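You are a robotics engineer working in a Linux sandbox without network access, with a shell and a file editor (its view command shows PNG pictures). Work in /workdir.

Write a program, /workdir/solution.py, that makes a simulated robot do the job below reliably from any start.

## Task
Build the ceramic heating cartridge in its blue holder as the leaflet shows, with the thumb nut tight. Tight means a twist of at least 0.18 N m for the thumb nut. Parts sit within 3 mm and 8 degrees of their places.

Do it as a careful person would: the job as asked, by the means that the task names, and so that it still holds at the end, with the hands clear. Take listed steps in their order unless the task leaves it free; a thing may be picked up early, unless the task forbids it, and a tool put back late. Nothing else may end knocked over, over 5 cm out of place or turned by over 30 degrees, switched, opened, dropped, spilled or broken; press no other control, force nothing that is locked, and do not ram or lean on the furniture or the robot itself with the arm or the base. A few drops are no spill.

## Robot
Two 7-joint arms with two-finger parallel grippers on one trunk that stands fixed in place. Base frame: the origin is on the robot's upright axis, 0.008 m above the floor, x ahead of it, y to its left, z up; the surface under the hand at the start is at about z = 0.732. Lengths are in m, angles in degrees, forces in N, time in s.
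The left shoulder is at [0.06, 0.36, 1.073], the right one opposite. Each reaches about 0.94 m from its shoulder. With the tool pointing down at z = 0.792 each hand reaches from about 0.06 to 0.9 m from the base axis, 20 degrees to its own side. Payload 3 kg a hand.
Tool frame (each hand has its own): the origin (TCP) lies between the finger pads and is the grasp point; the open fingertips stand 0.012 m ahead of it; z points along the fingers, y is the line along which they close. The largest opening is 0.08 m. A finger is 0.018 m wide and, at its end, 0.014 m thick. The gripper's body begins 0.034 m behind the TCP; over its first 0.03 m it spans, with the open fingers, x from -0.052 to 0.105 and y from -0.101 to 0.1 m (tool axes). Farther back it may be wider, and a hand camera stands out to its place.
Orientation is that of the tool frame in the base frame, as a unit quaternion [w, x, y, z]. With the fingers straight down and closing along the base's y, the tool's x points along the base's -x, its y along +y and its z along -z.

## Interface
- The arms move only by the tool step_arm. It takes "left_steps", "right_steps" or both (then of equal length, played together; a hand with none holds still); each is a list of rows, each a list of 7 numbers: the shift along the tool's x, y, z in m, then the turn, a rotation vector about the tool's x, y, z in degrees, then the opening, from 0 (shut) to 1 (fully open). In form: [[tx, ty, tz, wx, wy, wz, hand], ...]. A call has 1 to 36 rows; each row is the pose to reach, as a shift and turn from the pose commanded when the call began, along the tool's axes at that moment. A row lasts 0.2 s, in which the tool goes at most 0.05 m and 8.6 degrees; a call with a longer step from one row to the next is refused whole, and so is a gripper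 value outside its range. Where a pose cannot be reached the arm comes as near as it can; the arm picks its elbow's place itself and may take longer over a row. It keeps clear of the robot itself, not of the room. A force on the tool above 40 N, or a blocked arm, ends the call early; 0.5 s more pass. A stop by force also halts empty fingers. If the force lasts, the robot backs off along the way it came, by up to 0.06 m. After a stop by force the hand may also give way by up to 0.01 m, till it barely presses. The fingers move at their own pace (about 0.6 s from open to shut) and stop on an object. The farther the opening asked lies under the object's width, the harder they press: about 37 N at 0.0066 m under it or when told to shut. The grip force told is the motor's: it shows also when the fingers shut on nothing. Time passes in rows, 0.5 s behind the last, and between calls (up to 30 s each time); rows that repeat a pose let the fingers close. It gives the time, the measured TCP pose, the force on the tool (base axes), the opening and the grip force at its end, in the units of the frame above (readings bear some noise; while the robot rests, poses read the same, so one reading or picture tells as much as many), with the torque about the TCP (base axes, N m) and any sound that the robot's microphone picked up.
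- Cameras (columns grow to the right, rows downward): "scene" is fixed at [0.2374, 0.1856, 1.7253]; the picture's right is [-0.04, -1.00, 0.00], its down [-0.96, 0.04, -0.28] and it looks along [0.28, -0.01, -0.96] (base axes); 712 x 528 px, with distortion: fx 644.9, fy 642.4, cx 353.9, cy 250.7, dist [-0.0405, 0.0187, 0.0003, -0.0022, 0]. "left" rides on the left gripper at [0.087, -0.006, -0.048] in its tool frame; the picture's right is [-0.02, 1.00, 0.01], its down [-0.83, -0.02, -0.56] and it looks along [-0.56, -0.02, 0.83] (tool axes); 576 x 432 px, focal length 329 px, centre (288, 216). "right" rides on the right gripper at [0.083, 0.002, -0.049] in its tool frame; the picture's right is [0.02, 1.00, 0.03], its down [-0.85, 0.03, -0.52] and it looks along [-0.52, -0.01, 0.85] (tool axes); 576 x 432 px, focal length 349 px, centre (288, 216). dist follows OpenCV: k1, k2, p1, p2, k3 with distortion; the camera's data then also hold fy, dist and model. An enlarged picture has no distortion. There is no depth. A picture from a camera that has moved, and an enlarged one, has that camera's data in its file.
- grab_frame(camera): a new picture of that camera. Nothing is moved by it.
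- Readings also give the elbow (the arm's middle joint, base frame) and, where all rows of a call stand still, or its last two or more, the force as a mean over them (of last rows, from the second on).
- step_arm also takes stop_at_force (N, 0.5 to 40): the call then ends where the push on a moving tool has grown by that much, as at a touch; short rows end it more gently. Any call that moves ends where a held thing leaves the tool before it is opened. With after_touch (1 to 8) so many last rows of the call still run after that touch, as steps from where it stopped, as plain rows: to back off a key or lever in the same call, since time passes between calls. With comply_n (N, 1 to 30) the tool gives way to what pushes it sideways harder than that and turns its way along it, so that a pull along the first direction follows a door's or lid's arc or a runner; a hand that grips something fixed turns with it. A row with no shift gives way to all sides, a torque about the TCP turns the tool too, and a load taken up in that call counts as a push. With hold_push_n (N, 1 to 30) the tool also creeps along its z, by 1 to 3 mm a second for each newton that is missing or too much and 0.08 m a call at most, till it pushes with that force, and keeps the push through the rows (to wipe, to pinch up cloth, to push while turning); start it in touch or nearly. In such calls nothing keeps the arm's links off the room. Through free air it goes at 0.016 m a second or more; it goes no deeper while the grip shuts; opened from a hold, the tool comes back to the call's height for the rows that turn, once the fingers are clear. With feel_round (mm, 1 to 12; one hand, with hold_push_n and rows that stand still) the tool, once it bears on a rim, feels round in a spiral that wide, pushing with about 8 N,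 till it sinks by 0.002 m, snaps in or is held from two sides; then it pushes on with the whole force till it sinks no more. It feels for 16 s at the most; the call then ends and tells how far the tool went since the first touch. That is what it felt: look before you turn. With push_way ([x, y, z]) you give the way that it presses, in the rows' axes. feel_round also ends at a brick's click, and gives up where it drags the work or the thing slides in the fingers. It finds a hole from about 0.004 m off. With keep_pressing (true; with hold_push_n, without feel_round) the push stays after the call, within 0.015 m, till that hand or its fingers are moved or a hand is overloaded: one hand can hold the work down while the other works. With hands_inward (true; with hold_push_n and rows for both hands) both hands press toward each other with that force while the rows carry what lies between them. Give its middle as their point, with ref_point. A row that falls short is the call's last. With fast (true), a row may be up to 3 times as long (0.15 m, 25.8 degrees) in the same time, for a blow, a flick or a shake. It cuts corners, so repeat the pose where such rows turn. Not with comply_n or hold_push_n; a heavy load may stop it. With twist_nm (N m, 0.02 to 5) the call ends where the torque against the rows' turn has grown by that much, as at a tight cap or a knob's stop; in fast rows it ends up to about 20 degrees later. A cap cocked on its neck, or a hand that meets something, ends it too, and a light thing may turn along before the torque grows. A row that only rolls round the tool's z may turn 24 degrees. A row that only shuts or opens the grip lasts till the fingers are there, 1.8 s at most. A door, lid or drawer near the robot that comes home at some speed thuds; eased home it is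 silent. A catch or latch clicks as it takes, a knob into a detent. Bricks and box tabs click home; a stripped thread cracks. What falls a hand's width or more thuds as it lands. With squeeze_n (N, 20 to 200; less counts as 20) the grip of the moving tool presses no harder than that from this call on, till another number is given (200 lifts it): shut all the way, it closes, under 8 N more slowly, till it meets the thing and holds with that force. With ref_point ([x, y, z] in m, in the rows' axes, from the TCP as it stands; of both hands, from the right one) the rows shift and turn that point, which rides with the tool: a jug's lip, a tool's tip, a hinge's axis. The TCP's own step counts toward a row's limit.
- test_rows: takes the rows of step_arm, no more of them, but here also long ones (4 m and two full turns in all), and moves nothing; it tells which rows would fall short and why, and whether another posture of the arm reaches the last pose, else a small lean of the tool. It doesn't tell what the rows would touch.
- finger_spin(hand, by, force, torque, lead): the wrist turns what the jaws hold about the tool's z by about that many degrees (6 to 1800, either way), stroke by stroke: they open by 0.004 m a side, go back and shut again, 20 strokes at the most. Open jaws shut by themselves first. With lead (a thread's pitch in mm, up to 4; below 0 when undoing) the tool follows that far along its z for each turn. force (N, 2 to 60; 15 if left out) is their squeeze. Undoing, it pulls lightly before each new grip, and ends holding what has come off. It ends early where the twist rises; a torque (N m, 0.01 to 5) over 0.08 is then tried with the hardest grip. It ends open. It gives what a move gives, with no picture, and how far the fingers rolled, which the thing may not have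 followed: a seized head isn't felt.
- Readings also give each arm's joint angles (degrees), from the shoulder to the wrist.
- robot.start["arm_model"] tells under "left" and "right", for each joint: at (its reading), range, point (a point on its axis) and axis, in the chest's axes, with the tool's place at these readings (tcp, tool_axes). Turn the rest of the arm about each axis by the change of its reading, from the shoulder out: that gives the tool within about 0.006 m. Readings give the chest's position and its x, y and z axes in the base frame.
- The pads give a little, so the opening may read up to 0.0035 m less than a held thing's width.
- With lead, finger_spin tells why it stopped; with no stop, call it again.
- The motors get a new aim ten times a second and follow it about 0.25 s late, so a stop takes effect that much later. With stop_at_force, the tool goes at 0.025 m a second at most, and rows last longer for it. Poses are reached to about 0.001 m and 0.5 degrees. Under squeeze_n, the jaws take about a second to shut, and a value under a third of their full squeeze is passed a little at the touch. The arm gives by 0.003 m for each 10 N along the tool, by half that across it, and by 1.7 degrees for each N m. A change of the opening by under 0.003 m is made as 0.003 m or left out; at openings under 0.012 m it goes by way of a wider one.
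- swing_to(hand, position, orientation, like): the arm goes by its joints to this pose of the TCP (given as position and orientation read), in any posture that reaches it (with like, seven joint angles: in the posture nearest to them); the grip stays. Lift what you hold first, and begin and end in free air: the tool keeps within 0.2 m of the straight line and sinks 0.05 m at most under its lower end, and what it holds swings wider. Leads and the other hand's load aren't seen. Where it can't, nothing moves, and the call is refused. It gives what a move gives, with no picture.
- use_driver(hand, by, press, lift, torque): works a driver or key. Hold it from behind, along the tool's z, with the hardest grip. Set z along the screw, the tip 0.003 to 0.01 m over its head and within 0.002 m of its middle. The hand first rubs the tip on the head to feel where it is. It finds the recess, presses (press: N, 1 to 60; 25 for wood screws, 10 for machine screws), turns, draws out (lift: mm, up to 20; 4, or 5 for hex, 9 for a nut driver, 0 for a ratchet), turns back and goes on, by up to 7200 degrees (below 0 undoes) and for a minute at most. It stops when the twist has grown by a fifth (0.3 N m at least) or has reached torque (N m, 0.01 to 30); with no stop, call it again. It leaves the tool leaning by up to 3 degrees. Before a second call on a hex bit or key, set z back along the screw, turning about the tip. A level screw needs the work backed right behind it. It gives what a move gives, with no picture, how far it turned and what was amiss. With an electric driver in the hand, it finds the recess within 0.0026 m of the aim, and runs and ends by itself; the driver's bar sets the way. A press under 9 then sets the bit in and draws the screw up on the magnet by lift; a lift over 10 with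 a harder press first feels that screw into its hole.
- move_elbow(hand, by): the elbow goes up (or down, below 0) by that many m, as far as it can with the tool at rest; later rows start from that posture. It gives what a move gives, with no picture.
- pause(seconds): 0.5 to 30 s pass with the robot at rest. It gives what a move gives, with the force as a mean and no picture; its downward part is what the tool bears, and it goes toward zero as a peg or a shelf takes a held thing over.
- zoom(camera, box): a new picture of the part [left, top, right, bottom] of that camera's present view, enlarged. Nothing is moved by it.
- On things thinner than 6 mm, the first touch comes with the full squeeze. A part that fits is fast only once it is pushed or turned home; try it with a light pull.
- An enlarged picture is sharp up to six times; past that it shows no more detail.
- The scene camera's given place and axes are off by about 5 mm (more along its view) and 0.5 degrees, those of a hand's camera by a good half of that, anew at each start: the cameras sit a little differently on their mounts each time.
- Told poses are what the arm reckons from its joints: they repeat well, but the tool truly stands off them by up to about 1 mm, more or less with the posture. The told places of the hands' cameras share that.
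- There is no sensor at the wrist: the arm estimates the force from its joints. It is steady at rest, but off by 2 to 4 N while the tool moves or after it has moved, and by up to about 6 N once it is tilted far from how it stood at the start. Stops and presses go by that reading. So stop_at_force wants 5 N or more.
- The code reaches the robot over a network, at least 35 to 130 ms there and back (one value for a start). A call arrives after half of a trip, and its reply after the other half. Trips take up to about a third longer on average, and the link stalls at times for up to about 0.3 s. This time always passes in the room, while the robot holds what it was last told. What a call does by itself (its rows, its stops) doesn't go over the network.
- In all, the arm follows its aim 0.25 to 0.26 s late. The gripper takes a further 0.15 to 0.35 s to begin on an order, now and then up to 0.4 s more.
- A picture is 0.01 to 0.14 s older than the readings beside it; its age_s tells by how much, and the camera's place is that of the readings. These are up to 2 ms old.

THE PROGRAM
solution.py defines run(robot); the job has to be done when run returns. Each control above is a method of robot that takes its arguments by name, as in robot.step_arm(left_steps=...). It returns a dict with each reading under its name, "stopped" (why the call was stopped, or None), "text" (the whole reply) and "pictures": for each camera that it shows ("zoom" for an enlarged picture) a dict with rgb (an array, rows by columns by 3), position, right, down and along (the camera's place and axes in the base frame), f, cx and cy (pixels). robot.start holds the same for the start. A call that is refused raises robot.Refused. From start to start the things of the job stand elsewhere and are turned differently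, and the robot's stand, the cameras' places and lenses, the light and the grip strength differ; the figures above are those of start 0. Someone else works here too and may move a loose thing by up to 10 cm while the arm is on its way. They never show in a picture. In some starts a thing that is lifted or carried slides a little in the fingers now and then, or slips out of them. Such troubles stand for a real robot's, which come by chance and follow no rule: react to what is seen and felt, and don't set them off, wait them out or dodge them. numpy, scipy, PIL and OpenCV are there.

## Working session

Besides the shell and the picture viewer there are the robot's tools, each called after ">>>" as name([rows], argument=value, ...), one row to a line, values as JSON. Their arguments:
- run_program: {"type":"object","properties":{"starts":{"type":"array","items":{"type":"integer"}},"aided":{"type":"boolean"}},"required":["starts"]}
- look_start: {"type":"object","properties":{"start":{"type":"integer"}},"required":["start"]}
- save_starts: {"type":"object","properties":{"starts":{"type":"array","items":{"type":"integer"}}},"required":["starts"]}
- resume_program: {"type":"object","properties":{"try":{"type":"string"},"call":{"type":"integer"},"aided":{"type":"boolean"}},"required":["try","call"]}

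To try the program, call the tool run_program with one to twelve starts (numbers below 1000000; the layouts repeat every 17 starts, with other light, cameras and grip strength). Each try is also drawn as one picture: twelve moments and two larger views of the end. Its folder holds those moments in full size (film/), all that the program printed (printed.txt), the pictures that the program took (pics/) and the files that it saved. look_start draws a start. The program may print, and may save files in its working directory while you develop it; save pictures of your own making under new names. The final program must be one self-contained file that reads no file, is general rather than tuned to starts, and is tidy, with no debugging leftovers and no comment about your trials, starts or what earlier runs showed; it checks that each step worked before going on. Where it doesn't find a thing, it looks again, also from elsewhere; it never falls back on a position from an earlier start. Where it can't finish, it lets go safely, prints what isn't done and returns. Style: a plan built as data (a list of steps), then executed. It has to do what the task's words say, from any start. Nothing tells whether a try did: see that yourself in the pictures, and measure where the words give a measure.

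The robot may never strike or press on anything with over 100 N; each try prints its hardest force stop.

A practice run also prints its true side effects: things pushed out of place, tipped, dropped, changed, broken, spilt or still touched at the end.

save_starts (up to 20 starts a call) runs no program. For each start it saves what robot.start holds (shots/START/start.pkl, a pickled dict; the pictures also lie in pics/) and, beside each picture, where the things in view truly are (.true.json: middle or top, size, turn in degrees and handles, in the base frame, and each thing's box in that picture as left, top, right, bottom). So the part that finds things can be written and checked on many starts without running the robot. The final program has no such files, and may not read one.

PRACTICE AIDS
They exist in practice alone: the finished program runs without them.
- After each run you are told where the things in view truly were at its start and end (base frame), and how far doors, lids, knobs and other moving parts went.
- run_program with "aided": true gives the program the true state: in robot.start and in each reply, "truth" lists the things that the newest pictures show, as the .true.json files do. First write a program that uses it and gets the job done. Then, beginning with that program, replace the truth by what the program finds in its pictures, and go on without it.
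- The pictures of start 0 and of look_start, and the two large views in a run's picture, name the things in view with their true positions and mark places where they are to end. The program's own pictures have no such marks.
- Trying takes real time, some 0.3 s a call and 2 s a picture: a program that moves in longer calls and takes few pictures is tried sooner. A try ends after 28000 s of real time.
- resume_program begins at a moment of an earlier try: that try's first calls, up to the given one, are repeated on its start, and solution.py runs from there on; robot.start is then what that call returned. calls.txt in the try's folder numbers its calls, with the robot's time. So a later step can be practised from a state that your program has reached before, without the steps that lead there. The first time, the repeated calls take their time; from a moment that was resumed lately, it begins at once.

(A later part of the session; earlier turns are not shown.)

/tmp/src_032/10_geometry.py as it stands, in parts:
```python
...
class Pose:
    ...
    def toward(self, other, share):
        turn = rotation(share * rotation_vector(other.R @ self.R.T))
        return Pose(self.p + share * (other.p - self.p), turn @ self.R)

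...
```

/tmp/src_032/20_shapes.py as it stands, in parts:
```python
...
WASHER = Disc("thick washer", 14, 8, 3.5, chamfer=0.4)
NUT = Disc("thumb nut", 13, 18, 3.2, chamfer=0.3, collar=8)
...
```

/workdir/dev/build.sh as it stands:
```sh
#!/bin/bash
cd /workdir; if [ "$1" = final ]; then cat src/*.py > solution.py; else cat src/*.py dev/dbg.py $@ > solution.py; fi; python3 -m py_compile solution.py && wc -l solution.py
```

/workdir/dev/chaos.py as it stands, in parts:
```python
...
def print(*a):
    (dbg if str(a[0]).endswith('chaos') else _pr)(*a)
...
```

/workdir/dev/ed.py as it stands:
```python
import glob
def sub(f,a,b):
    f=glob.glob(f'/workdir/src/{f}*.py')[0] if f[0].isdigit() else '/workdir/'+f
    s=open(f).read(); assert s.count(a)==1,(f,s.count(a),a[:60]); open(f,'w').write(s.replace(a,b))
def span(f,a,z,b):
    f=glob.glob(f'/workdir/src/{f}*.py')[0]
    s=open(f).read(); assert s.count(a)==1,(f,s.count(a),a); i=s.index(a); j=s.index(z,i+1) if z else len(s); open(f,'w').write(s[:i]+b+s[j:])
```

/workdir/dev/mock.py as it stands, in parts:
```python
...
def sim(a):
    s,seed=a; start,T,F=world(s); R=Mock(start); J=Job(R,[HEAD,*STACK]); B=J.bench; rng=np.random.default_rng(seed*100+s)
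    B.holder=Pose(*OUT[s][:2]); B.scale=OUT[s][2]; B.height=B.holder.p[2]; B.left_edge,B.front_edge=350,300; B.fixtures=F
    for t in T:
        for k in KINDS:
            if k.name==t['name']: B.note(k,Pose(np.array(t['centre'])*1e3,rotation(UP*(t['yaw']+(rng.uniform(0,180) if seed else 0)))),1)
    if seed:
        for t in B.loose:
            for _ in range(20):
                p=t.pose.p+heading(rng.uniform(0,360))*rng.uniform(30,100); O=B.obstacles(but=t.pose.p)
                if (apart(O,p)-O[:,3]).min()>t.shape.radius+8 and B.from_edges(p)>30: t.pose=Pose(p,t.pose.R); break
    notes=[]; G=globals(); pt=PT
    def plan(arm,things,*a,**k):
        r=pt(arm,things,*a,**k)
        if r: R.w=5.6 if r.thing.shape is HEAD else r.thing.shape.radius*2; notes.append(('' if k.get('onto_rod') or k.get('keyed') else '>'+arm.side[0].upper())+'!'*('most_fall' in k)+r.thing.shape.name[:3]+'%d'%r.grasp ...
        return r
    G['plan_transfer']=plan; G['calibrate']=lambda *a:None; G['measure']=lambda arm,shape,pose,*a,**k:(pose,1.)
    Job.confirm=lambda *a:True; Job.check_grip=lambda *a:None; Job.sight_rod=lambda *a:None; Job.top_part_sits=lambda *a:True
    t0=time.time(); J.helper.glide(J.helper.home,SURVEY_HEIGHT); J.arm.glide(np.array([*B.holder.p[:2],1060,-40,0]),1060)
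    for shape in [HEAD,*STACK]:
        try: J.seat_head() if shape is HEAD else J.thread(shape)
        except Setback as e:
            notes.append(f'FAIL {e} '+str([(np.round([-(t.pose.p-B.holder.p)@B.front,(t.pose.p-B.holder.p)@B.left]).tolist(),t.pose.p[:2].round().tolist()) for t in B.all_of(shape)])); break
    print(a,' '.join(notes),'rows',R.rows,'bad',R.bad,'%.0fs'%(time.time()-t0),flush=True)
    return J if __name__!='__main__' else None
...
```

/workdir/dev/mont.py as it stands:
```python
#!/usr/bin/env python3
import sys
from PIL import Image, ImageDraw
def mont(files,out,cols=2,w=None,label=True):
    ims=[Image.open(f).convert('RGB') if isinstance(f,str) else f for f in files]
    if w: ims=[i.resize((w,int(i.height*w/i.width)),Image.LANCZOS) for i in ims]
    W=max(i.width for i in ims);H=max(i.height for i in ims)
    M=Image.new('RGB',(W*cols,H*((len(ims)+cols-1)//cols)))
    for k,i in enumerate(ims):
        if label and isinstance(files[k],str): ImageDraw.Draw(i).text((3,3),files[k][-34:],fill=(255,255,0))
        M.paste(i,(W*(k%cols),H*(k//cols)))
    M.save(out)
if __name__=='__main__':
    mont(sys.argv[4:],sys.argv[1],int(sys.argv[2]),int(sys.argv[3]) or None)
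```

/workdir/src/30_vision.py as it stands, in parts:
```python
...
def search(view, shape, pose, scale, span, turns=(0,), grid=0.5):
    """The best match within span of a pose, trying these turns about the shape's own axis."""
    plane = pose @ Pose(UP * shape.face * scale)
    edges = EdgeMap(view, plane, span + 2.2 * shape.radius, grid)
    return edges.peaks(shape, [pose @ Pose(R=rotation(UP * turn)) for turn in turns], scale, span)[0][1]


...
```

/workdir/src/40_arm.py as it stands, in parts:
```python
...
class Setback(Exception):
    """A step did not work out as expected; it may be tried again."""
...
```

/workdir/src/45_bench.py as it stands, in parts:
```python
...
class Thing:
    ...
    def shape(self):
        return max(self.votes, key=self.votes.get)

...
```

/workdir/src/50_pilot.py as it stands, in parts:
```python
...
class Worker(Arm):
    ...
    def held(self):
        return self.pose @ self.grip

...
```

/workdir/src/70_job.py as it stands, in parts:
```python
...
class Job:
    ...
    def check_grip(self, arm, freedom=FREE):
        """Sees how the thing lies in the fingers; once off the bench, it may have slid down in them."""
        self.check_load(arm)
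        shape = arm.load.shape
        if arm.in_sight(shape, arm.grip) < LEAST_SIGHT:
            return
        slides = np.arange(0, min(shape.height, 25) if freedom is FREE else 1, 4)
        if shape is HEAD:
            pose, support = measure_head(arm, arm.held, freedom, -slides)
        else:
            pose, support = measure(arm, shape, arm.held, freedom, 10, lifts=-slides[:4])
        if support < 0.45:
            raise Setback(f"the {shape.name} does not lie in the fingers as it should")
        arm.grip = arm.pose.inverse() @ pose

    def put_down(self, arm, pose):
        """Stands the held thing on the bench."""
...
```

```bash
cd /workdir/runs/037_start1010 && python3 /workdir/dev/mont.py /tmp/m.jpg 3 560 fit244_0.jpg fit245_0.jpg fit247_0.jpg fit249_0.jpg fit251_0.jpg fit257_0.jpg; grep CALIB log.txt | cut -c1-200; cat /workdir/src/30_vision.py | sed -n 95,190p
```

```text
  CALIBRATE ((<[642.    56.96 745.53] yaw 79.5 tilt 0.0>, np.float64(0.9735723608854213)), array([ 0.98, -2.73,  5.1 ]), array([-0.09, -0.04, -0.13])) (14.6s)
  CALIBRATE ((<[689.52 185.68 744.23] yaw 92.2 tilt 0.0>, np.float64(0.9847823934310699)), array([-0.26, -2.15,  4.41]), array([ 0.  ,  0.14, -0.22])) (21.7s)
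  CALIBRATE ((<[ 723.04 -222.33  745.15] yaw 104.3 tilt 0.0>, np.float64(0.9871313669500558)), array([-1.36,  0.21,  0.05]), array([ 0.04,  0.22, -0.04])) (28.5s)
        flat = view.sample(cv2.GaussianBlur(view.field, (0, 0), blur), pixels)
        slope = cv2.Sobel(flat, -1, 1, 0, scale=1 / 8) + 1j * cv2.Sobel(flat, -1, 0, 1, scale=1 / 8)
        edges = (slope ** 2).sum(axis=2)
        edges *= cv2.erode(view.sample(view.clear, pixels), np.ones((3, 3), np.uint8))
        energy = abs(edges)
        floor = 0.03 ** 2 + (0.02 * grid) ** 2
        edges *= 1 / np.sqrt((energy + floor) * (cv2.dilate(energy, np.ones((5, 5))) + floor))
        self.edges = np.dstack([edges.real, edges.imag]).astype(np.float32)

    def cells(self, points):
        """Where the lines of sight through these points meet the plane."""
        eye = self.plane.local(self.view.pose.p)
        ray = self.plane.local(points) - eye
        return (eye[:2] - ray[..., :2] * eye[2] / ray[..., 2:]) / self.grid + self.half

    def match(self, shape, pose, scale, span):
        """How well the outline matches for each shift in the plane, up to span either way."""
        points, directions = self.view.outline(shape, pose, scale)
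        cells = self.cells(points)
        normal = unit(self.cells(points + 0.1 * directions) - cells) @ [1j, -1]
        reach = int(span / self.grid)
        cells = np.clip(np.round(cells), -reach - 1, 2 * self.half + reach + 1).astype(int)
        low, size = cells.min(axis=0), np.ptp(cells, axis=0) + 1
        template = np.zeros((size[1], size[0], 2), np.float32)
        np.add.at(template, tuple((cells - low).T[::-1]), np.c_[(normal ** 2).real, (normal ** 2).imag])
        window = cv2.warpAffine(self.edges, np.c_[np.eye(2), reach - low], tuple(map(int, size + 2 * reach)),
                                flags=cv2.INTER_NEAREST)
        return cv2.matchTemplate(window, template, cv2.TM_CCORR) / len(points)

    def peaks(self, shape, poses, scale, span, least=-1.0, most=1):
        """The best (score, pose) matches among these poses and their shifts."""
        scores = np.array([self.match(shape, pose, scale, span) for pose in poses])
        best, reach, found = scores.max(axis=0), int(span / self.grid), []
        while len(found) < most and best.max() > least:
            row, column = np.unravel_index(np.argmax(best), best.shape)
            shift = self.plane.R @ [column - reach, row - reach, 0] * self.grid
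            found.append((float(best[row, column]), poses[np.argmax(scores[:, row, column])].shifted(shift)))
            cv2.circle(best, (int(column), int(row)), int(shape.radius / self.grid), -2.0, -1)
        return found


def search(view, shape, pose, scale, span, turns=(0,), grid=0.5):
    """The best match within span of a pose, trying these turns about the shape's own axis."""
    plane = pose @ Pose(UP * shape.face * scale)
    edges = EdgeMap(view, plane, span + 2.2 * shape.radius, grid)
    return edges.peaks(shape, [pose @ Pose(R=rotation(UP * turn)) for turn in turns], scale, span)[0][1]


ON_TABLE = (20, 20, 0.7, 0.05, 0.05, 20)
FALLEN = (20, 20, 0.7, 1, 1, 20)
UPRIGHT = (20, 20, 0.5, 0.05, 0.05, 0.5)
LEVEL = (20, 20, 20, 0.05, 0.05, 20)
FREE = (20, 20, 20, 10, 10, 20)


def fit(views, shape, pose, scale, freedom, reach=1.0):
    """Draws an outline onto the edges in the views; returns the pose and the share that fits.

    freedom tells how far the shape's face may plausibly shift and turn, along the base's axes.
    """
    stiffness, moved, support = np.diag(1 / np.square(freedom)), np.zeros(6), 0.0
    for within in np.geomspace(reach, 0.2, 7):
        pivot = pose.place(UP * shape.face * scale)
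        rows = []
        for view in views:
            points, directions = view.outline(shape, pose, scale)
            seen = view.shows(points)
            if seen.mean() < 0.25:
                continue
            points, directions = points[seen], directions[seen]
            size = view.pixel_size(points.mean(axis=0))
            normal, offset, strength = view.nearest_edges(points, directions, max(within / size, 1.5))
            local = view.pose.local(points)
            sight = -(normal * local[:, :2]).sum(axis=1) / local[:, 2]
            across = np.c_[normal, sight] @ view.pose.R.T
            miss = offset * local[:, 2] / view.focal
            rows.append(np.c_[across, np.radians(np.cross(points - pivot, across)), miss, strength,
                              abs(offset) < max(0.25 / size, 1.0)])
        if not rows:
            return pose, 0.0
        rows = np.vstack(rows)
        slopes, (miss, strength, close) = rows[:, :6], rows[:, 6:].T
        step = np.zeros(6)
        for _ in range(4):
            weight = strength / (1 + ((miss - slopes @ step) / (0.5 * within)) ** 2) / 0.3 ** 2
            step = np.linalg.solve(slopes.T * weight @ slopes + stiffness,
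                                   slopes.T * weight @ miss - stiffness @ moved)
        pose, moved = pose.turned(step[3:], pivot).shifted(step[:3]), moved + step
        support = float(np.mean(close * np.minimum(2 * strength, 1)))
    return pose, support


def best_fit(views, shape, guesses, scale, freedom, reach=1.0):
    """The best of the fits from several guesses; the earlier ones are the likelier."""
    fits = [fit(views, shape, guess, scale, freedom, reach) for guess in guesses]
    return fits[np.argmax([support - 0.01 * number for number, (_, support) in enumerate(fits)])]
```

View /tmp/m.jpg

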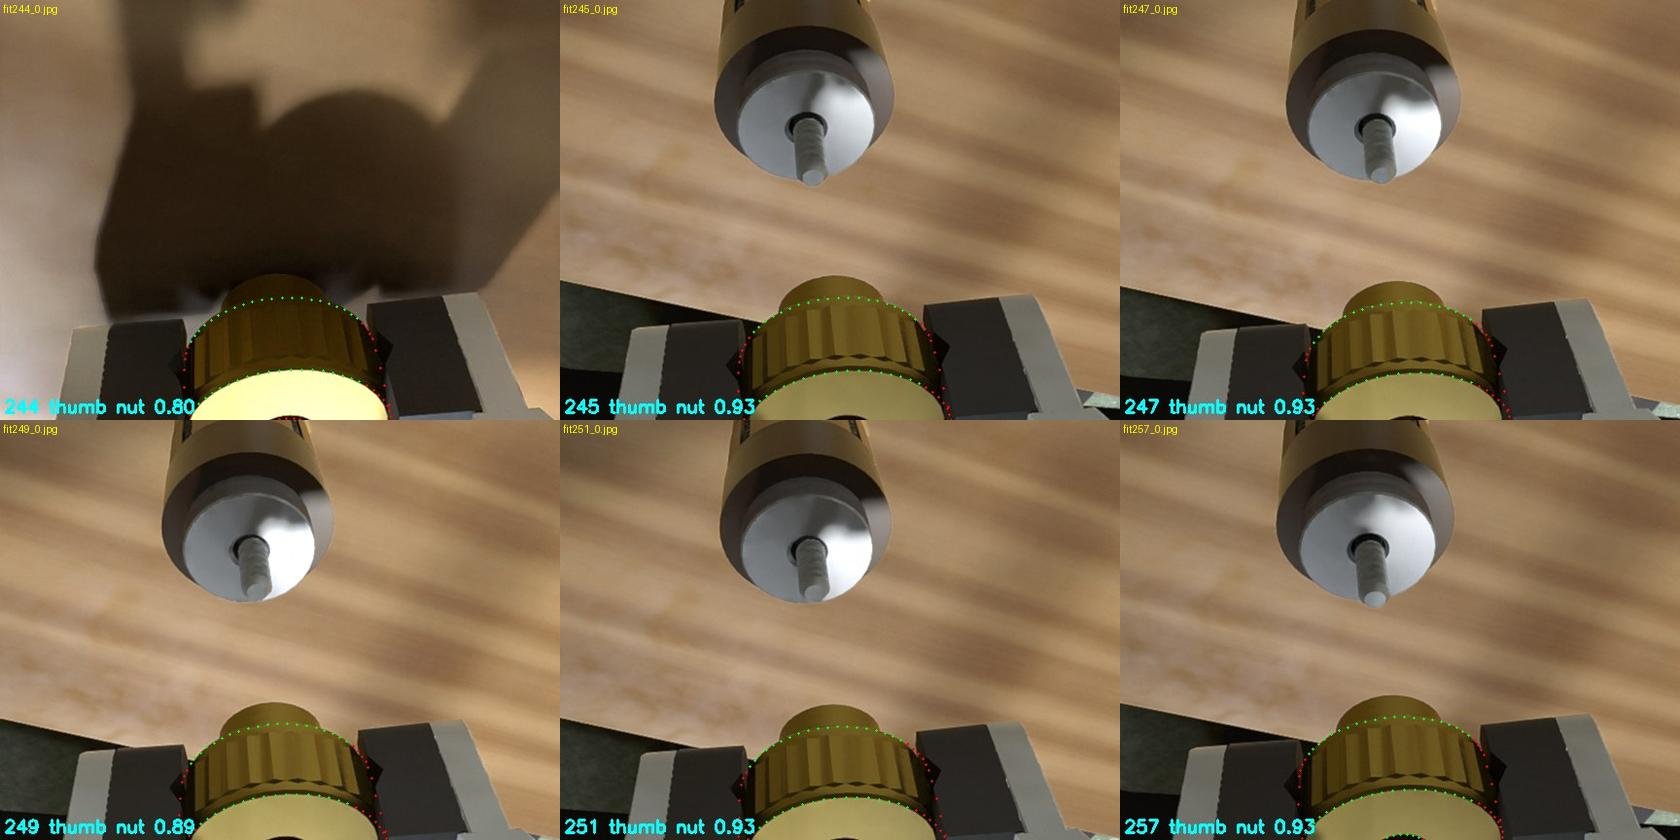

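```bash
cd /workdir && cat > dev/grips.py <<'EOF'
import glob,re,numpy as np,sys,collections
R=collections.defaultdict(list)
for f in sorted(glob.glob('runs/*/log.txt')):
    if int(f[5:8])<int(sys.argv[1]): continue
    L=open(f).read().split('\n'); yaw=lean=0; cur=None; first=None
    for l in L:
        m=re.search(r'^#.* yaw ([-\d.]+) lean ([-\d.]+) w=([\d.]+) g=([\d.]+)',l)
        if m:
            yaw,lean=float(m[1]),float(m[2])
            if float(m[4])<5: cur=None; first=None
        m=re.search(r'fit#(\d+) check_grip (.*) <\[(.*)\] yaw .* tilt ([\d.]+)> sup ([\d.]+) moved \[([^\]]*)\]',l)
        if m and m[2]!='terminal head':
            d=np.array(m[6].split(),float); c,s=np.cos(np.radians(yaw)),np.sin(np.radians(yaw)); d=np.array([-(d[0]*c+d[1]*s),-d[0]*s+d[1]*c,d[2]])
            if float(m[3].split()[2])<800: first=d; continue
            if cur is None: cur=dict(f=f[5:-8],n=m[1],lean=round(lean),d=d,tilt=float(m[4]),sup=float(m[5]),k=1,first=first); R[m[2]].append(cur)
            else: cur['k']+=1
np.set_printoptions(precision=1,suppress=True)
for k,v in R.items():
    for lo,hi in((-30,-5),(-5,5),(5,35),(35,60)):
        w=[r for r in v if lo<r['lean']<=hi and r['first'] is not None]
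        if w: D=np.array([r['d'] for r in w]); F=np.array([r['first'] for r in w]); print(k,lo,hi,len(w),'first',np.median(F,0),'med',np.median(D,0),'p90',np.percentile(abs(D),90,axis=0),'tilt',np.percentile([r['tilt'] for r in w],[50,90]),'retries',sum(r['k']>1 for r in w))
for k,v in R.items():
    for r in v:
        if r['k']>1 or np.linalg.norm(r['d'])>2.2: print(k[:9],r['f'],r['n'],'lean',r['lean'],r['d'],'tilt',r['tilt'],'sup',r['sup'],'k',r['k'])
EOF
python3 dev/grips.py 32
```

```text
white spacer 35 60 58 first [-0.  -0.   0.1] med [-0.1  0.  -0.1] p90 [0.4 0.3 0.7] tilt [0.4 0.7] retries 0
wound segment -30 -5 9 first [-0.  0.  0.] med [-0.1 -0.2  0.1] p90 [1.1 0.5 0.3] tilt [0.4 0.6] retries 0
wound segment -5 5 58 first [-0.1  0.  -0.1] med [-0.3 -0.  -0.2] p90 [1.1 0.4 0.7] tilt [0.3 0.7] retries 0
wound segment 5 35 13 first [-0.1 -0.  -0. ] med [-0.3 -0.1 -0.2] p90 [0.5 0.3 0.5] tilt [0.4 0.6] retries 0
wound segment 35 60 34 first [-0.1  0.   0. ] med [-0.2  0.  -0.3] p90 [0.6 0.4 0.6] tilt [0.8 2. ] retries 0
brown end piece -30 -5 4 first [-1.2 -0.  -0.3] med [-0.8  0.1 -0.1] p90 [2.2 0.2 0.5] tilt [0.2 0.7] retries 0
brown end piece -5 5 15 first [-0.1  0.  -0.1] med [-0.1  0.  -0.1] p90 [0.9 0.4 0.5] tilt [0.5 0.8] retries 0
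brown end piece 5 35 9 first [-0.1  0.1 -0.2] med [-0.2  0.1 -0.3] p90 [0.6 0.4 0.8] tilt [0.3 0.6] retries 0
thick washer -5 5 15 first [-0.2  0.1 -0.2] med [-1.4  0.1 -0.9] p90 [2.9 0.5 1.6] tilt [1.5 1.6] retries 0
thick washer 5 35 11 first [-0.1  0.  -0. ] med [-1.  -0.1 -1.1] p90 [1.4 0.4 1.8] tilt [1.4 1.8] retries 0
thick washer 35 60 1 first [-0.3  0.1 -0.3] med [-0.4 -0.3 -0.9] p90 [0.4 0.3 0.9] tilt [0.7 0.7] retries 0
thumb nut -5 5 22 first [-0.1 -0.1 -0. ] med [-0.2  0.  -0.2] p90 [2.3 0.4 1.1] tilt [0.9 2.4] retries 1
thumb nut 5 35 6 first [-0.3 -0.1 -0.3] med [-0.6  0.3 -0.6] p90 [0.8 0.4 0.6] tilt [0.7 1. ] retries 0
white spa 032_start118 100 lean 45 [-0.5 -0.3 -4.2] tilt 0.6 sup 1.0 k 1
white spa 032_start119 129 lean 45 [-0.8 -0.5 -3.4] tilt 2.7 sup 1.0 k 1
white spa 036_start1006 142 lean 45 [-0.4  0.1 -2.8] tilt 0.2 sup 0.96 k 1
white spa 037_start1010 156 lean 45 [-0.9  0.  -5.6] tilt 1.8 sup 0.97 k 1
wound seg 032_start118 121 lean 0 [-4.8 -1.2 -3.6] tilt 0.6 sup 0.96 k 1
wound seg 032_start118 179 lean 0 [-3.8  1.3 -2.6] tilt 0.1 sup 0.99 k 1
wound seg 035_start121 86 lean 0 [-7.8 -0.  -4.3] tilt 0.3 sup 0.94 k 1
brown end 033_start121 164 lean -20 [-2.3  0.2 -0.5] tilt 0.9 sup 0.98 k 1
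thick was 032_start124 204 lean 0 [-3.2 -0.2 -1.7] tilt 1.5 sup 0.87 k 1
thick was 032_start125 187 lean 0 [-3.1  0.1 -2. ] tilt 1.5 sup 0.83 k 1
thick was 032_start126 226 lean 0 [-2.4 -0.7 -1.5] tilt 1.8 sup 0.81 k 1
thick was 033_start134 176 lean 15 [-1.8  0.1 -1.8] tilt 1.8 sup 0.91 k 1
thick was 033_start135 217 lean 0 [-2.1  0.2 -1.2] tilt 1.6 sup 0.84 k 1
thick was 033_start137 257 lean 0 [-2.1  0.5 -1.3] tilt 1.6 sup 0.87 k 1
thumb nut 033_start132 269 lean 0 [ 3.5 -0.7  1.8] tilt 1.4 sup 0.76 k 1
thumb nut 033_start134 186 lean 0 [2.4 0.1 1.1] tilt 1.2 sup 0.91 k 1
thumb nut 037_start1010 245 lean 0 [ 2.9 -0.4  2.3] tilt 0.9 sup 0.93 k 4
```

```bash
cd /workdir/runs && python3 /workdir/dev/mont.py /tmp/m.jpg 4 420 032_start118/fit120_0.jpg 032_start118/fit121_0.jpg 032_start118/fit178_0.jpg 032_start118/fit179_0.jpg 035_start121/fit085_0.jpg 035_start121/fit086_0.jpg 032_start124/fit203_0.jpg 032_start124/fit204_0.jpg 033_start132/fit268_0.jpg 033_start132/fit269_0.jpg 032_start118/fit099_0.jpg 032_start118/fit100_0.jpg; grep -B4 -A9 "fit#86 " 035_start121/log.txt | cut -c1-200;  grep -A8 "fit#121 " 032_start118/log.txt | cut -c1-200; grep -A8 "fit#269 " 033_start132/log.txt | cut -c1-200
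```

```text
#119 t=550.1 l step_arm n=3  p=[583.8 382.9 749.5] yaw 15.1 lean -0.3 w=38.2 g=42.8 F=[-1.2  0.7  0.3] M=0.21 q=[  5  33  -6 130  10  18   5]  
  fit#85 check_grip wound segment <[580.79 382.82 730.81] yaw 19.4 tilt 0.0> sup 0.88 moved [-0.01  0.27 -0.17] [0.88]
#121 t=551.7 l step_arm n=4  p=[583.7 383.  794.3] yaw 15.1 lean -0.2 w=38.2 g=43.2 F=[0.4 2.9 0.4] M=0.16 q=[  7  26  -8 132   8  23   7]  
#122 t=556.2 l step_arm n=19  p=[619.4 168.7 989.5] yaw 76.2 lean -0.2 w=38.1 g=42.2 F=[-1.2  0.8 -0.3] M=0.16 q=[ 22  12  -4 115   1  53  95]  
  fit#86 check_grip wound segment <[618.22 166.26 966.53] yaw 76.5 tilt 0.3> sup 0.94 moved [ 1.88  7.6  -4.29] [0.94, 0.94, 0.94, 0.34]
  fit#87 sight_rod rod's tip <[617.92 167.77 739.12] yaw 80.7 tilt 0.0> sup 0.73 moved [ 0.1   0.35 -0.05] 
#125 t=557.5 l step_arm n=2  p=[618.6 170.7 978.8] yaw 80.3 lean -0.2 w=38.1 g=42.3 F=[ 0.   1.4 -0.3] M=0.2 q=[ 23  13  -4 116   1  51  99]  
#126 t=558.5 l step_arm n=1  p=[618.9 170.7 972.7] yaw 80.3 lean -0.2 w=38.1 g=42.4 F=[-0.2  1.7 -1.2] M=0.24 q=[ 23  14  -4 116   1  50  98]  
#127 t=559.4 l step_arm n=1  p=[618.6 170.7 969.2] yaw 80.3 lean -0.6 w=38.1 g=41.4 F=[ 0.2  0.3 -0.8] M=0.06 q=[ 23  14  -4 117   0  49  99]  
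#128 t=561.1 l step_arm n=5 {'stop_at_force': 6} p=[618.9 169.5 961.3] yaw 80.3 lean -0.2 w=38.1 g=42.2 F=[-1.9  0.6 -0.5] M=0.09 q=[ 23  14  -4 117   1  49  99]  
#129 t=564.9 l step_arm n=16 {'stop_at_force': 6} p=[618.5 170.  914.7] yaw 80.3 lean -0.2 w=38.1 g=42.5 F=[ 0.5 -0.1  1.4] M=0.1 q=[ 22  19  -4 118   2  43  98]  
#130 t=566.5 l step_arm n=3  p=[618.5 170.  914.7] yaw 80.3 lean -0.2 w=53.1 g=0.1 F=[ 0.6 -0.1  1.9] M=0.1 q=[ 22  19  -4 118   2  43  98]  
#131 t=568.5 l step_arm n=7  p=[618.7 170.2 994. ] yaw 80.3 lean -0.2 w=53.1 g=0.1 F=[-0.5  2.1 -1.4] M=0.12 q=[ 23  12  -4 115   1  53  99]  
  fit#88 find_top_part wound segment <[617.5  167.18 881.05] yaw 80.6 tilt 0.0> sup 0.71 moved [ 0.16 -0.18  0.55] [0.71]
  fit#121 check_grip wound segment <[614.51  72.33 961.93] yaw 75.8 tilt 0.6> sup 0.96 moved [-0.64 -4.89 -3.61] [0.96, 0.96, 0.96, 0.3]
  fit#122 sight_rod rod's tip <[615.29  72.24 743.43] yaw 81.8 tilt 0.0> sup 0.82 moved [-0.05  0.2  -0.12] 
#214 t=260.9 l step_arm n=1  p=[615.9  69.  973.3] yaw -76.9 lean -0.7 w=36.2 g=42.1 F=[-0.3  1.  -0.5] M=0.06 q=[ 17  20  11 107  -4  53 -47]  
#215 t=261.7 l step_arm n=1  p=[615.7  69.6 967.3] yaw -76.6 lean -1.0 w=36.2 g=42.1 F=[-0.3  1.8 -1.3] M=-0.02 q=[ 17  20  11 108  -4  52 -47]  
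#216 t=262.4 l step_arm n=1  p=[615.9  69.7 963.3] yaw -76.5 lean -0.6 w=36.2 g=41.7 F=[ 0.6  1.3 -1. ] M=0.09 q=[ 17  20  11 108  -4  52 -46]  
#217 t=264.0 l step_arm n=5 {'stop_at_force': 6} p=[615.9  69.7 955. ] yaw -77.1 lean -0.6 w=36.2 g=41.9 F=[-0.1  1.  -0.8] M=0.03 q=[ 17  21  11 108  -4  51 -47]  
#218 t=267.5 l step_arm n=15 {'stop_at_force': 6} p=[615.8  70.3 911. ] yaw -77.0 lean -0.6 w=36.2 g=42.4 F=[-0.7  1.3  0.5] M=0.15 q=[ 17  25  11 110  -5  46 -46]  
#219 t=269.1 l step_arm n=3  p=[615.8  70.1 910.9] yaw -76.7 lean -1.0 w=51.2 g=0.0 F=[-1.1  2.5  0.9] M=-0.04 q=[ 17  25  11 110  -5  45 -46]  
#220 t=271.0 l step_arm n=7  p=[614.8  70.3 990. ] yaw -76.8 lean -1.0 w=51.2 g=0.0 F=[0.2 3.1 0. ] M=-0.18 q=[ 16  18  12 107  -4  54 -47]  
  fit#269 check_grip thumb nut <[552.24 238.74 998.63] yaw -0.0 tilt 1.4> sup 0.76 moved [-0.68  3.51  1.77] [0.76, 0.76, 0.24, 0.22]
  fit#270 sight_rod rod's tip <[552.19 237.38 754.31] yaw 88.6 tilt 0.0> sup 0.98 moved [ 0.07 -0.03 -0.03] 
#468 t=487.0 l step_arm n=2  p=[552.3 235.7 999. ] yaw -89.8 lean -1.0 w=27.2 g=35.3 F=[-1.5  1.6  2.1] M=0.06 q=[ 33  -2 -19 133   0  48 -76]  
#469 t=487.7 l step_arm n=1  p=[552.3 235.8 993.1] yaw -89.7 lean -1.5 w=27.2 g=35.0 F=[-1.2  0.4  1.8] M=0.05 q=[ 32  -2 -19 133   1  47 -76]  
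#470 t=488.5 l step_arm n=1  p=[552.8 235.8 988.3] yaw -89.8 lean -1.5 w=27.2 g=34.7 F=[-0.4  0.5  1.6] M=0.06 q=[ 32  -1 -19 133   1  46 -77]  
#471 t=489.9 l step_arm n=4 {'stop_at_force': 6} p=[552.9 235.8 980.9] yaw -89.8 lean -1.1 w=27.2 g=35.2 F=[-1.2  1.6  1.6] M=0.19 q=[ 32   0 -18 134   1  46 -76]  
#472 t=490.9 l step_arm n=4 {'stop_at_force': 6} p=[552.9 235.9 980.1] yaw -89.8 lean -1.1 w=27.2 g=35.0 F=[-1.3  1.8  3. ] M=0.08 q=[ 32   0 -18 134   1  46 -77] stopped in row 2 (left hand): the for
#473 t=492.4 l step_arm n=3  p=[552.9 235.9 980.1] yaw -89.8 lean -1.1 w=42.3 g=0.1 F=[-1.1  1.   2.9] M=0.11 q=[ 32   0 -18 134   1  46 -77]  
#474 t=493.8 l step_arm n=4  p=[ 553.1  236.  1021.5] yaw -89.8 lean -1.1 w=42.3 g=0.1 F=[-1.2 -0.4 -0.6] M=0.07 q=[ 32  -4 -18 131   0  52 -76]  
```

View /tmp/m.jpg

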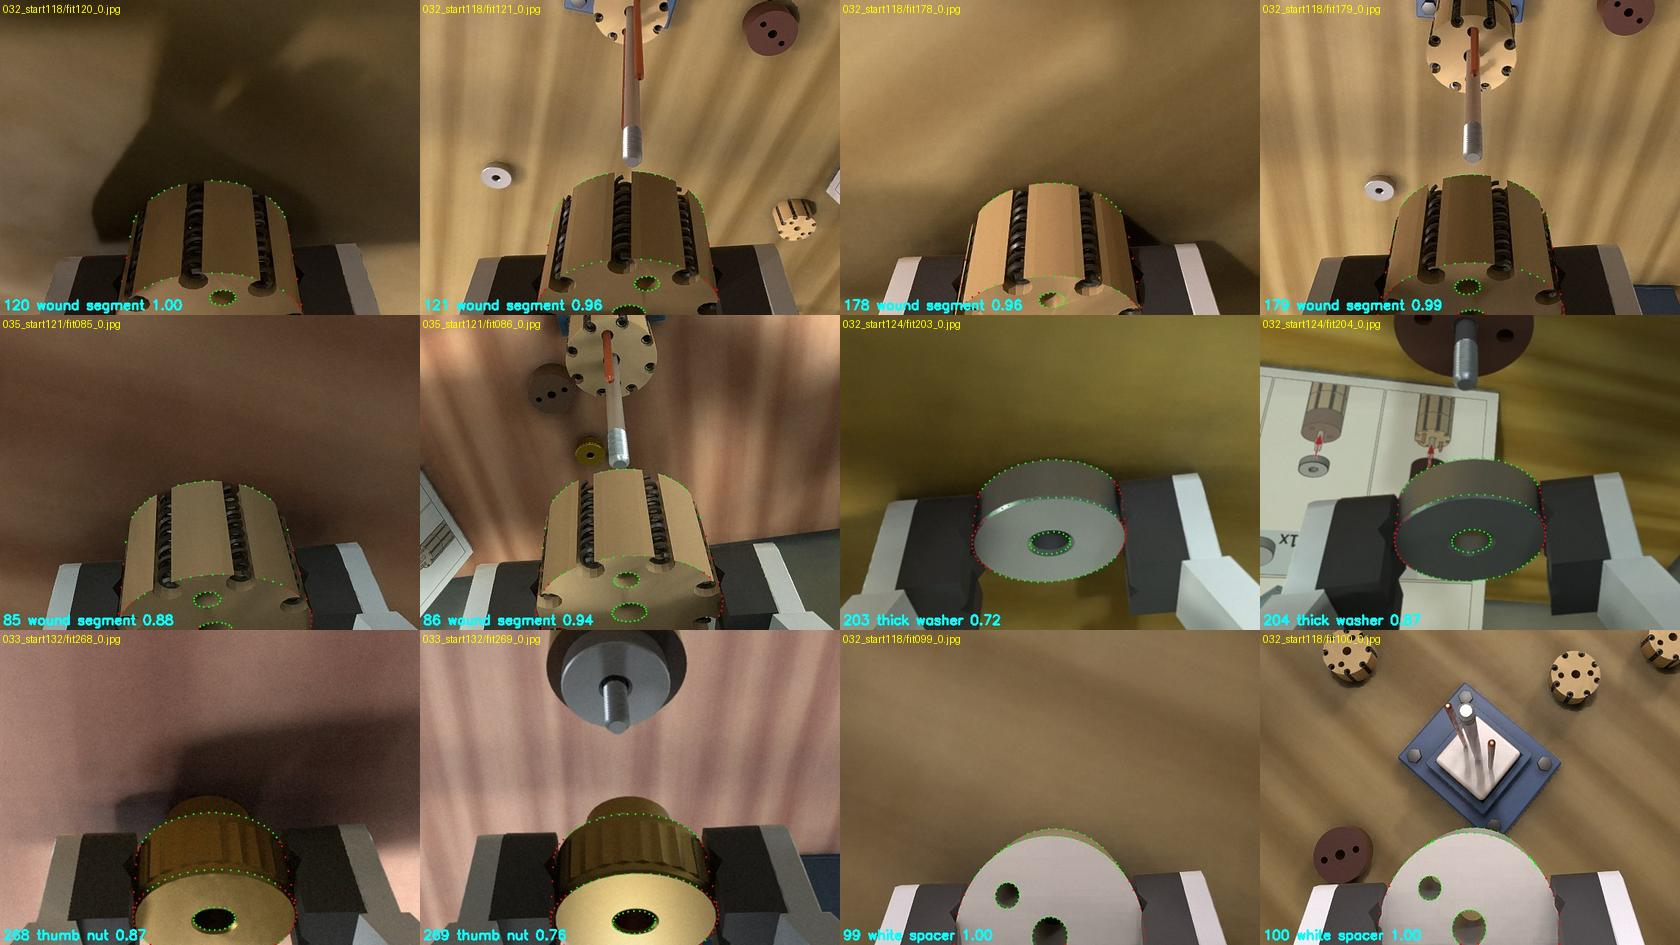

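```bash
cd /workdir && cat > /tmp/e.py <<'EOF'
import sys; sys.path.insert(0,'/workdir/dev')
from ed import *
sub('70','''            raise Setback(f"the {shape.name} does not lie in the fingers as it should")
''','''            raise Setback(f"the {shape.name} does not lie in the fingers as it should")
        if shape in (WASHER, NUT) and np.linalg.norm(pose.p - arm.held.p) < 5:
            pose = arm.held.toward(pose, 0.4)  # glints on the metal's edges can feign so small a shift
''')
EOF
python3 /tmp/e.py; dev/build.sh; sed -i 's/Job.top_part_sits=lambda \*a:True/Job.find_top_part=lambda *a:True/' dev/mock.py; time OMP_NUM_THREADS=1 python3 dev/mock.py 0 1 2>&1 | cut -c1-170
```

```text
2009 solution.py
(11, 0) ter0 whi45 whi45 wou45 wou0 wou15 wou-10 bro15 thi0 thu15 rows 907 bad 0 7s
(10, 0) ter30 whi45 whi45 wou45 wou0 wou0 wou-20 bro0 thi15 thu0 rows 906 bad 0 8s
(13, 0) ter0 whi45 whi45 wou45 wou45 wou15 wou15 bro0 thi0 thu0 rows 933 bad 0 7s
(12, 0) ter15 whi45 >Lwhi0 >Lwhi0 whi45 wou45 wou0 wou0 wou-10 bro15 thi15 thu0 rows 924 bad 0 8s
(14, 0) ter0 whi45 whi45 wou45 wou0 wou0 wou0 bro30 thi15 thu0 rows 849 bad 0 7s
(15, 0) ter0 whi45 whi45 wou45 wou0 wou0 wou15 bro15 thi15 thu0 rows 904 bad 0 9s
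(17, 0) ter0 whi45 whi45 wou45 wou0 wou0 wou-20 bro0 thi15 thu15 rows 896 bad 0 8s
(16, 0) ter0 whi45 whi45 wou45 wou0 wou0 >Rwou-10 >Rwou-10 wou0 bro-20 thi0 thu0 rows 990 bad 0 12s
(18, 0) ter0 whi45 >Lwhi30 >Lwhi30 whi45 wou45 wou0 wou0 wou0 bro0 thi0 thu30 rows 1014 bad 0 8s
(19, 0) ter0 whi45 whi45 wou45 wou0 wou0 wou0 bro-20 thi30 thu0 rows 911 bad 0 7s
(21, 0) ter0 whi45 whi45 wou45 wou0 wou0 wou0 bro0 thi0 thu0 rows 867 bad 0 7s
(20, 0) ter0 whi45 whi45 wou45 wou0 wou0 wou15 bro15 >Lthi-20 >Lthi-20 thi0 thu0 rows 931 bad 0 9s
(22, 0) ter0 whi45 whi45 wou45 wou0 wou0 wou15 bro0 thi0 thu0 rows 848 bad 0 7s
(23, 0) ter0 whi45 whi45 wou45 wou0 wou0 wou-10 bro-10 thi0 thu15 rows 903 bad 0 8s
(25, 0) ter0 whi45 whi45 wou45 wou0 wou0 >Lwou45 >Lwou45 wou0 bro0 thi0 thu0 rows 947 bad 0 9s
(26, 0) ter0 whi45 whi45 wou45 wou45 wou0 wou0 bro-10 thi0 thu0 rows 967 bad 0 6s
(10, 1) ter30 whi45 whi45 wou45 wou0 wou0 wou-10 bro0 thi15 thu0 rows 922 bad 0 7s
(11, 1) ter0 whi45 whi45 wou45 wou0 wou0 wou0 bro0 thi0 thu0 rows 896 bad 0 6s
(24, 0) ter0 >Lwhi30 >Lwhi30 whi45 >Rwhi0 >Rwhi0 whi45 wou45 wou0 wou-20 wou-10 bro0 thi0 thu0 rows 1127 bad 0 35s
(12, 1) ter15 whi45 whi45 wou45 wou0 wou0 wou0 bro0 thi30 thu0 rows 848 bad 0 7s
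(13, 1) ter0 whi45 whi45 wou45 wou0 wou0 wou0 bro0 thi0 thu0 rows 899 bad 0 7s
(14, 1) ter0 whi45 whi45 wou45 wou0 wou0 wou0 bro15 thi30 thu0 rows 856 bad 0 7s
(16, 1) ter0 whi45 whi45 wou45 wou0 wou15 wou-20 bro-10 thi0 thu0 rows 840 bad 0 7s
(15, 1) ter0 whi45 whi45 wou45 wou0 wou0 wou0 bro0 thi15 thu0 rows 886 bad 0 12s
(18, 1) ter0 whi45 >Lwhi15 >Lwhi15 whi45 wou45 wou0 wou0 wou0 bro0 thi45 thu0 rows 996 bad 0 8s
(17, 1) ter0 whi45 whi45 wou45 wou0 wou-10 wou-20 bro-10 >Rthi45 >Rthi45 thi0 thu15 rows 1013 bad 0 12s
(19, 1) ter0 whi45 whi45 wou45 wou0 wou0 wou0 bro-20 thi30 thu0 rows 896 bad 0 6s
(21, 1) ter0 whi45 >Lwhi0 >Lwhi0 whi45 wou45 wou0 wou0 wou0 bro0 thi0 thu0 rows 966 bad 0 9s
(20, 1) ter0 whi45 whi45 wou45 wou0 wou0 >Lthu15 >Lthu15 >Lbro30 >Lbro30 wou15 bro0 thi15 thu0 rows 1079 bad 0 17s
(22, 1) ter0 whi45 whi45 wou45 wou0 wou0 wou0 bro0 thi0 thu15 rows 871 bad 0 6s
(23, 1) ter0 whi45 whi45 wou45 wou0 wou0 wou0 bro-10 thi0 thu15 rows 883 bad 0 6s
(25, 1) ter0 whi45 whi45 wou45 wou0 wou-20 wou30 bro-20 thi30 thu30 rows 904 bad 0 10s
(26, 1) ter0 whi45 whi45 wou45 wou0 wou0 wou-10 bro-10 thi0 thu0 rows 919 bad 0 6s
(24, 1) ter-20 >Rwhi0 >Rwhi0 whi45 FAIL neither hand can get at the white spacer [([149.0, 4.0], [786.0, 30.0])] rows 327 bad 0 22s
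real	2m41.141s
user	5m16.577s
sys	0m1.158s
```

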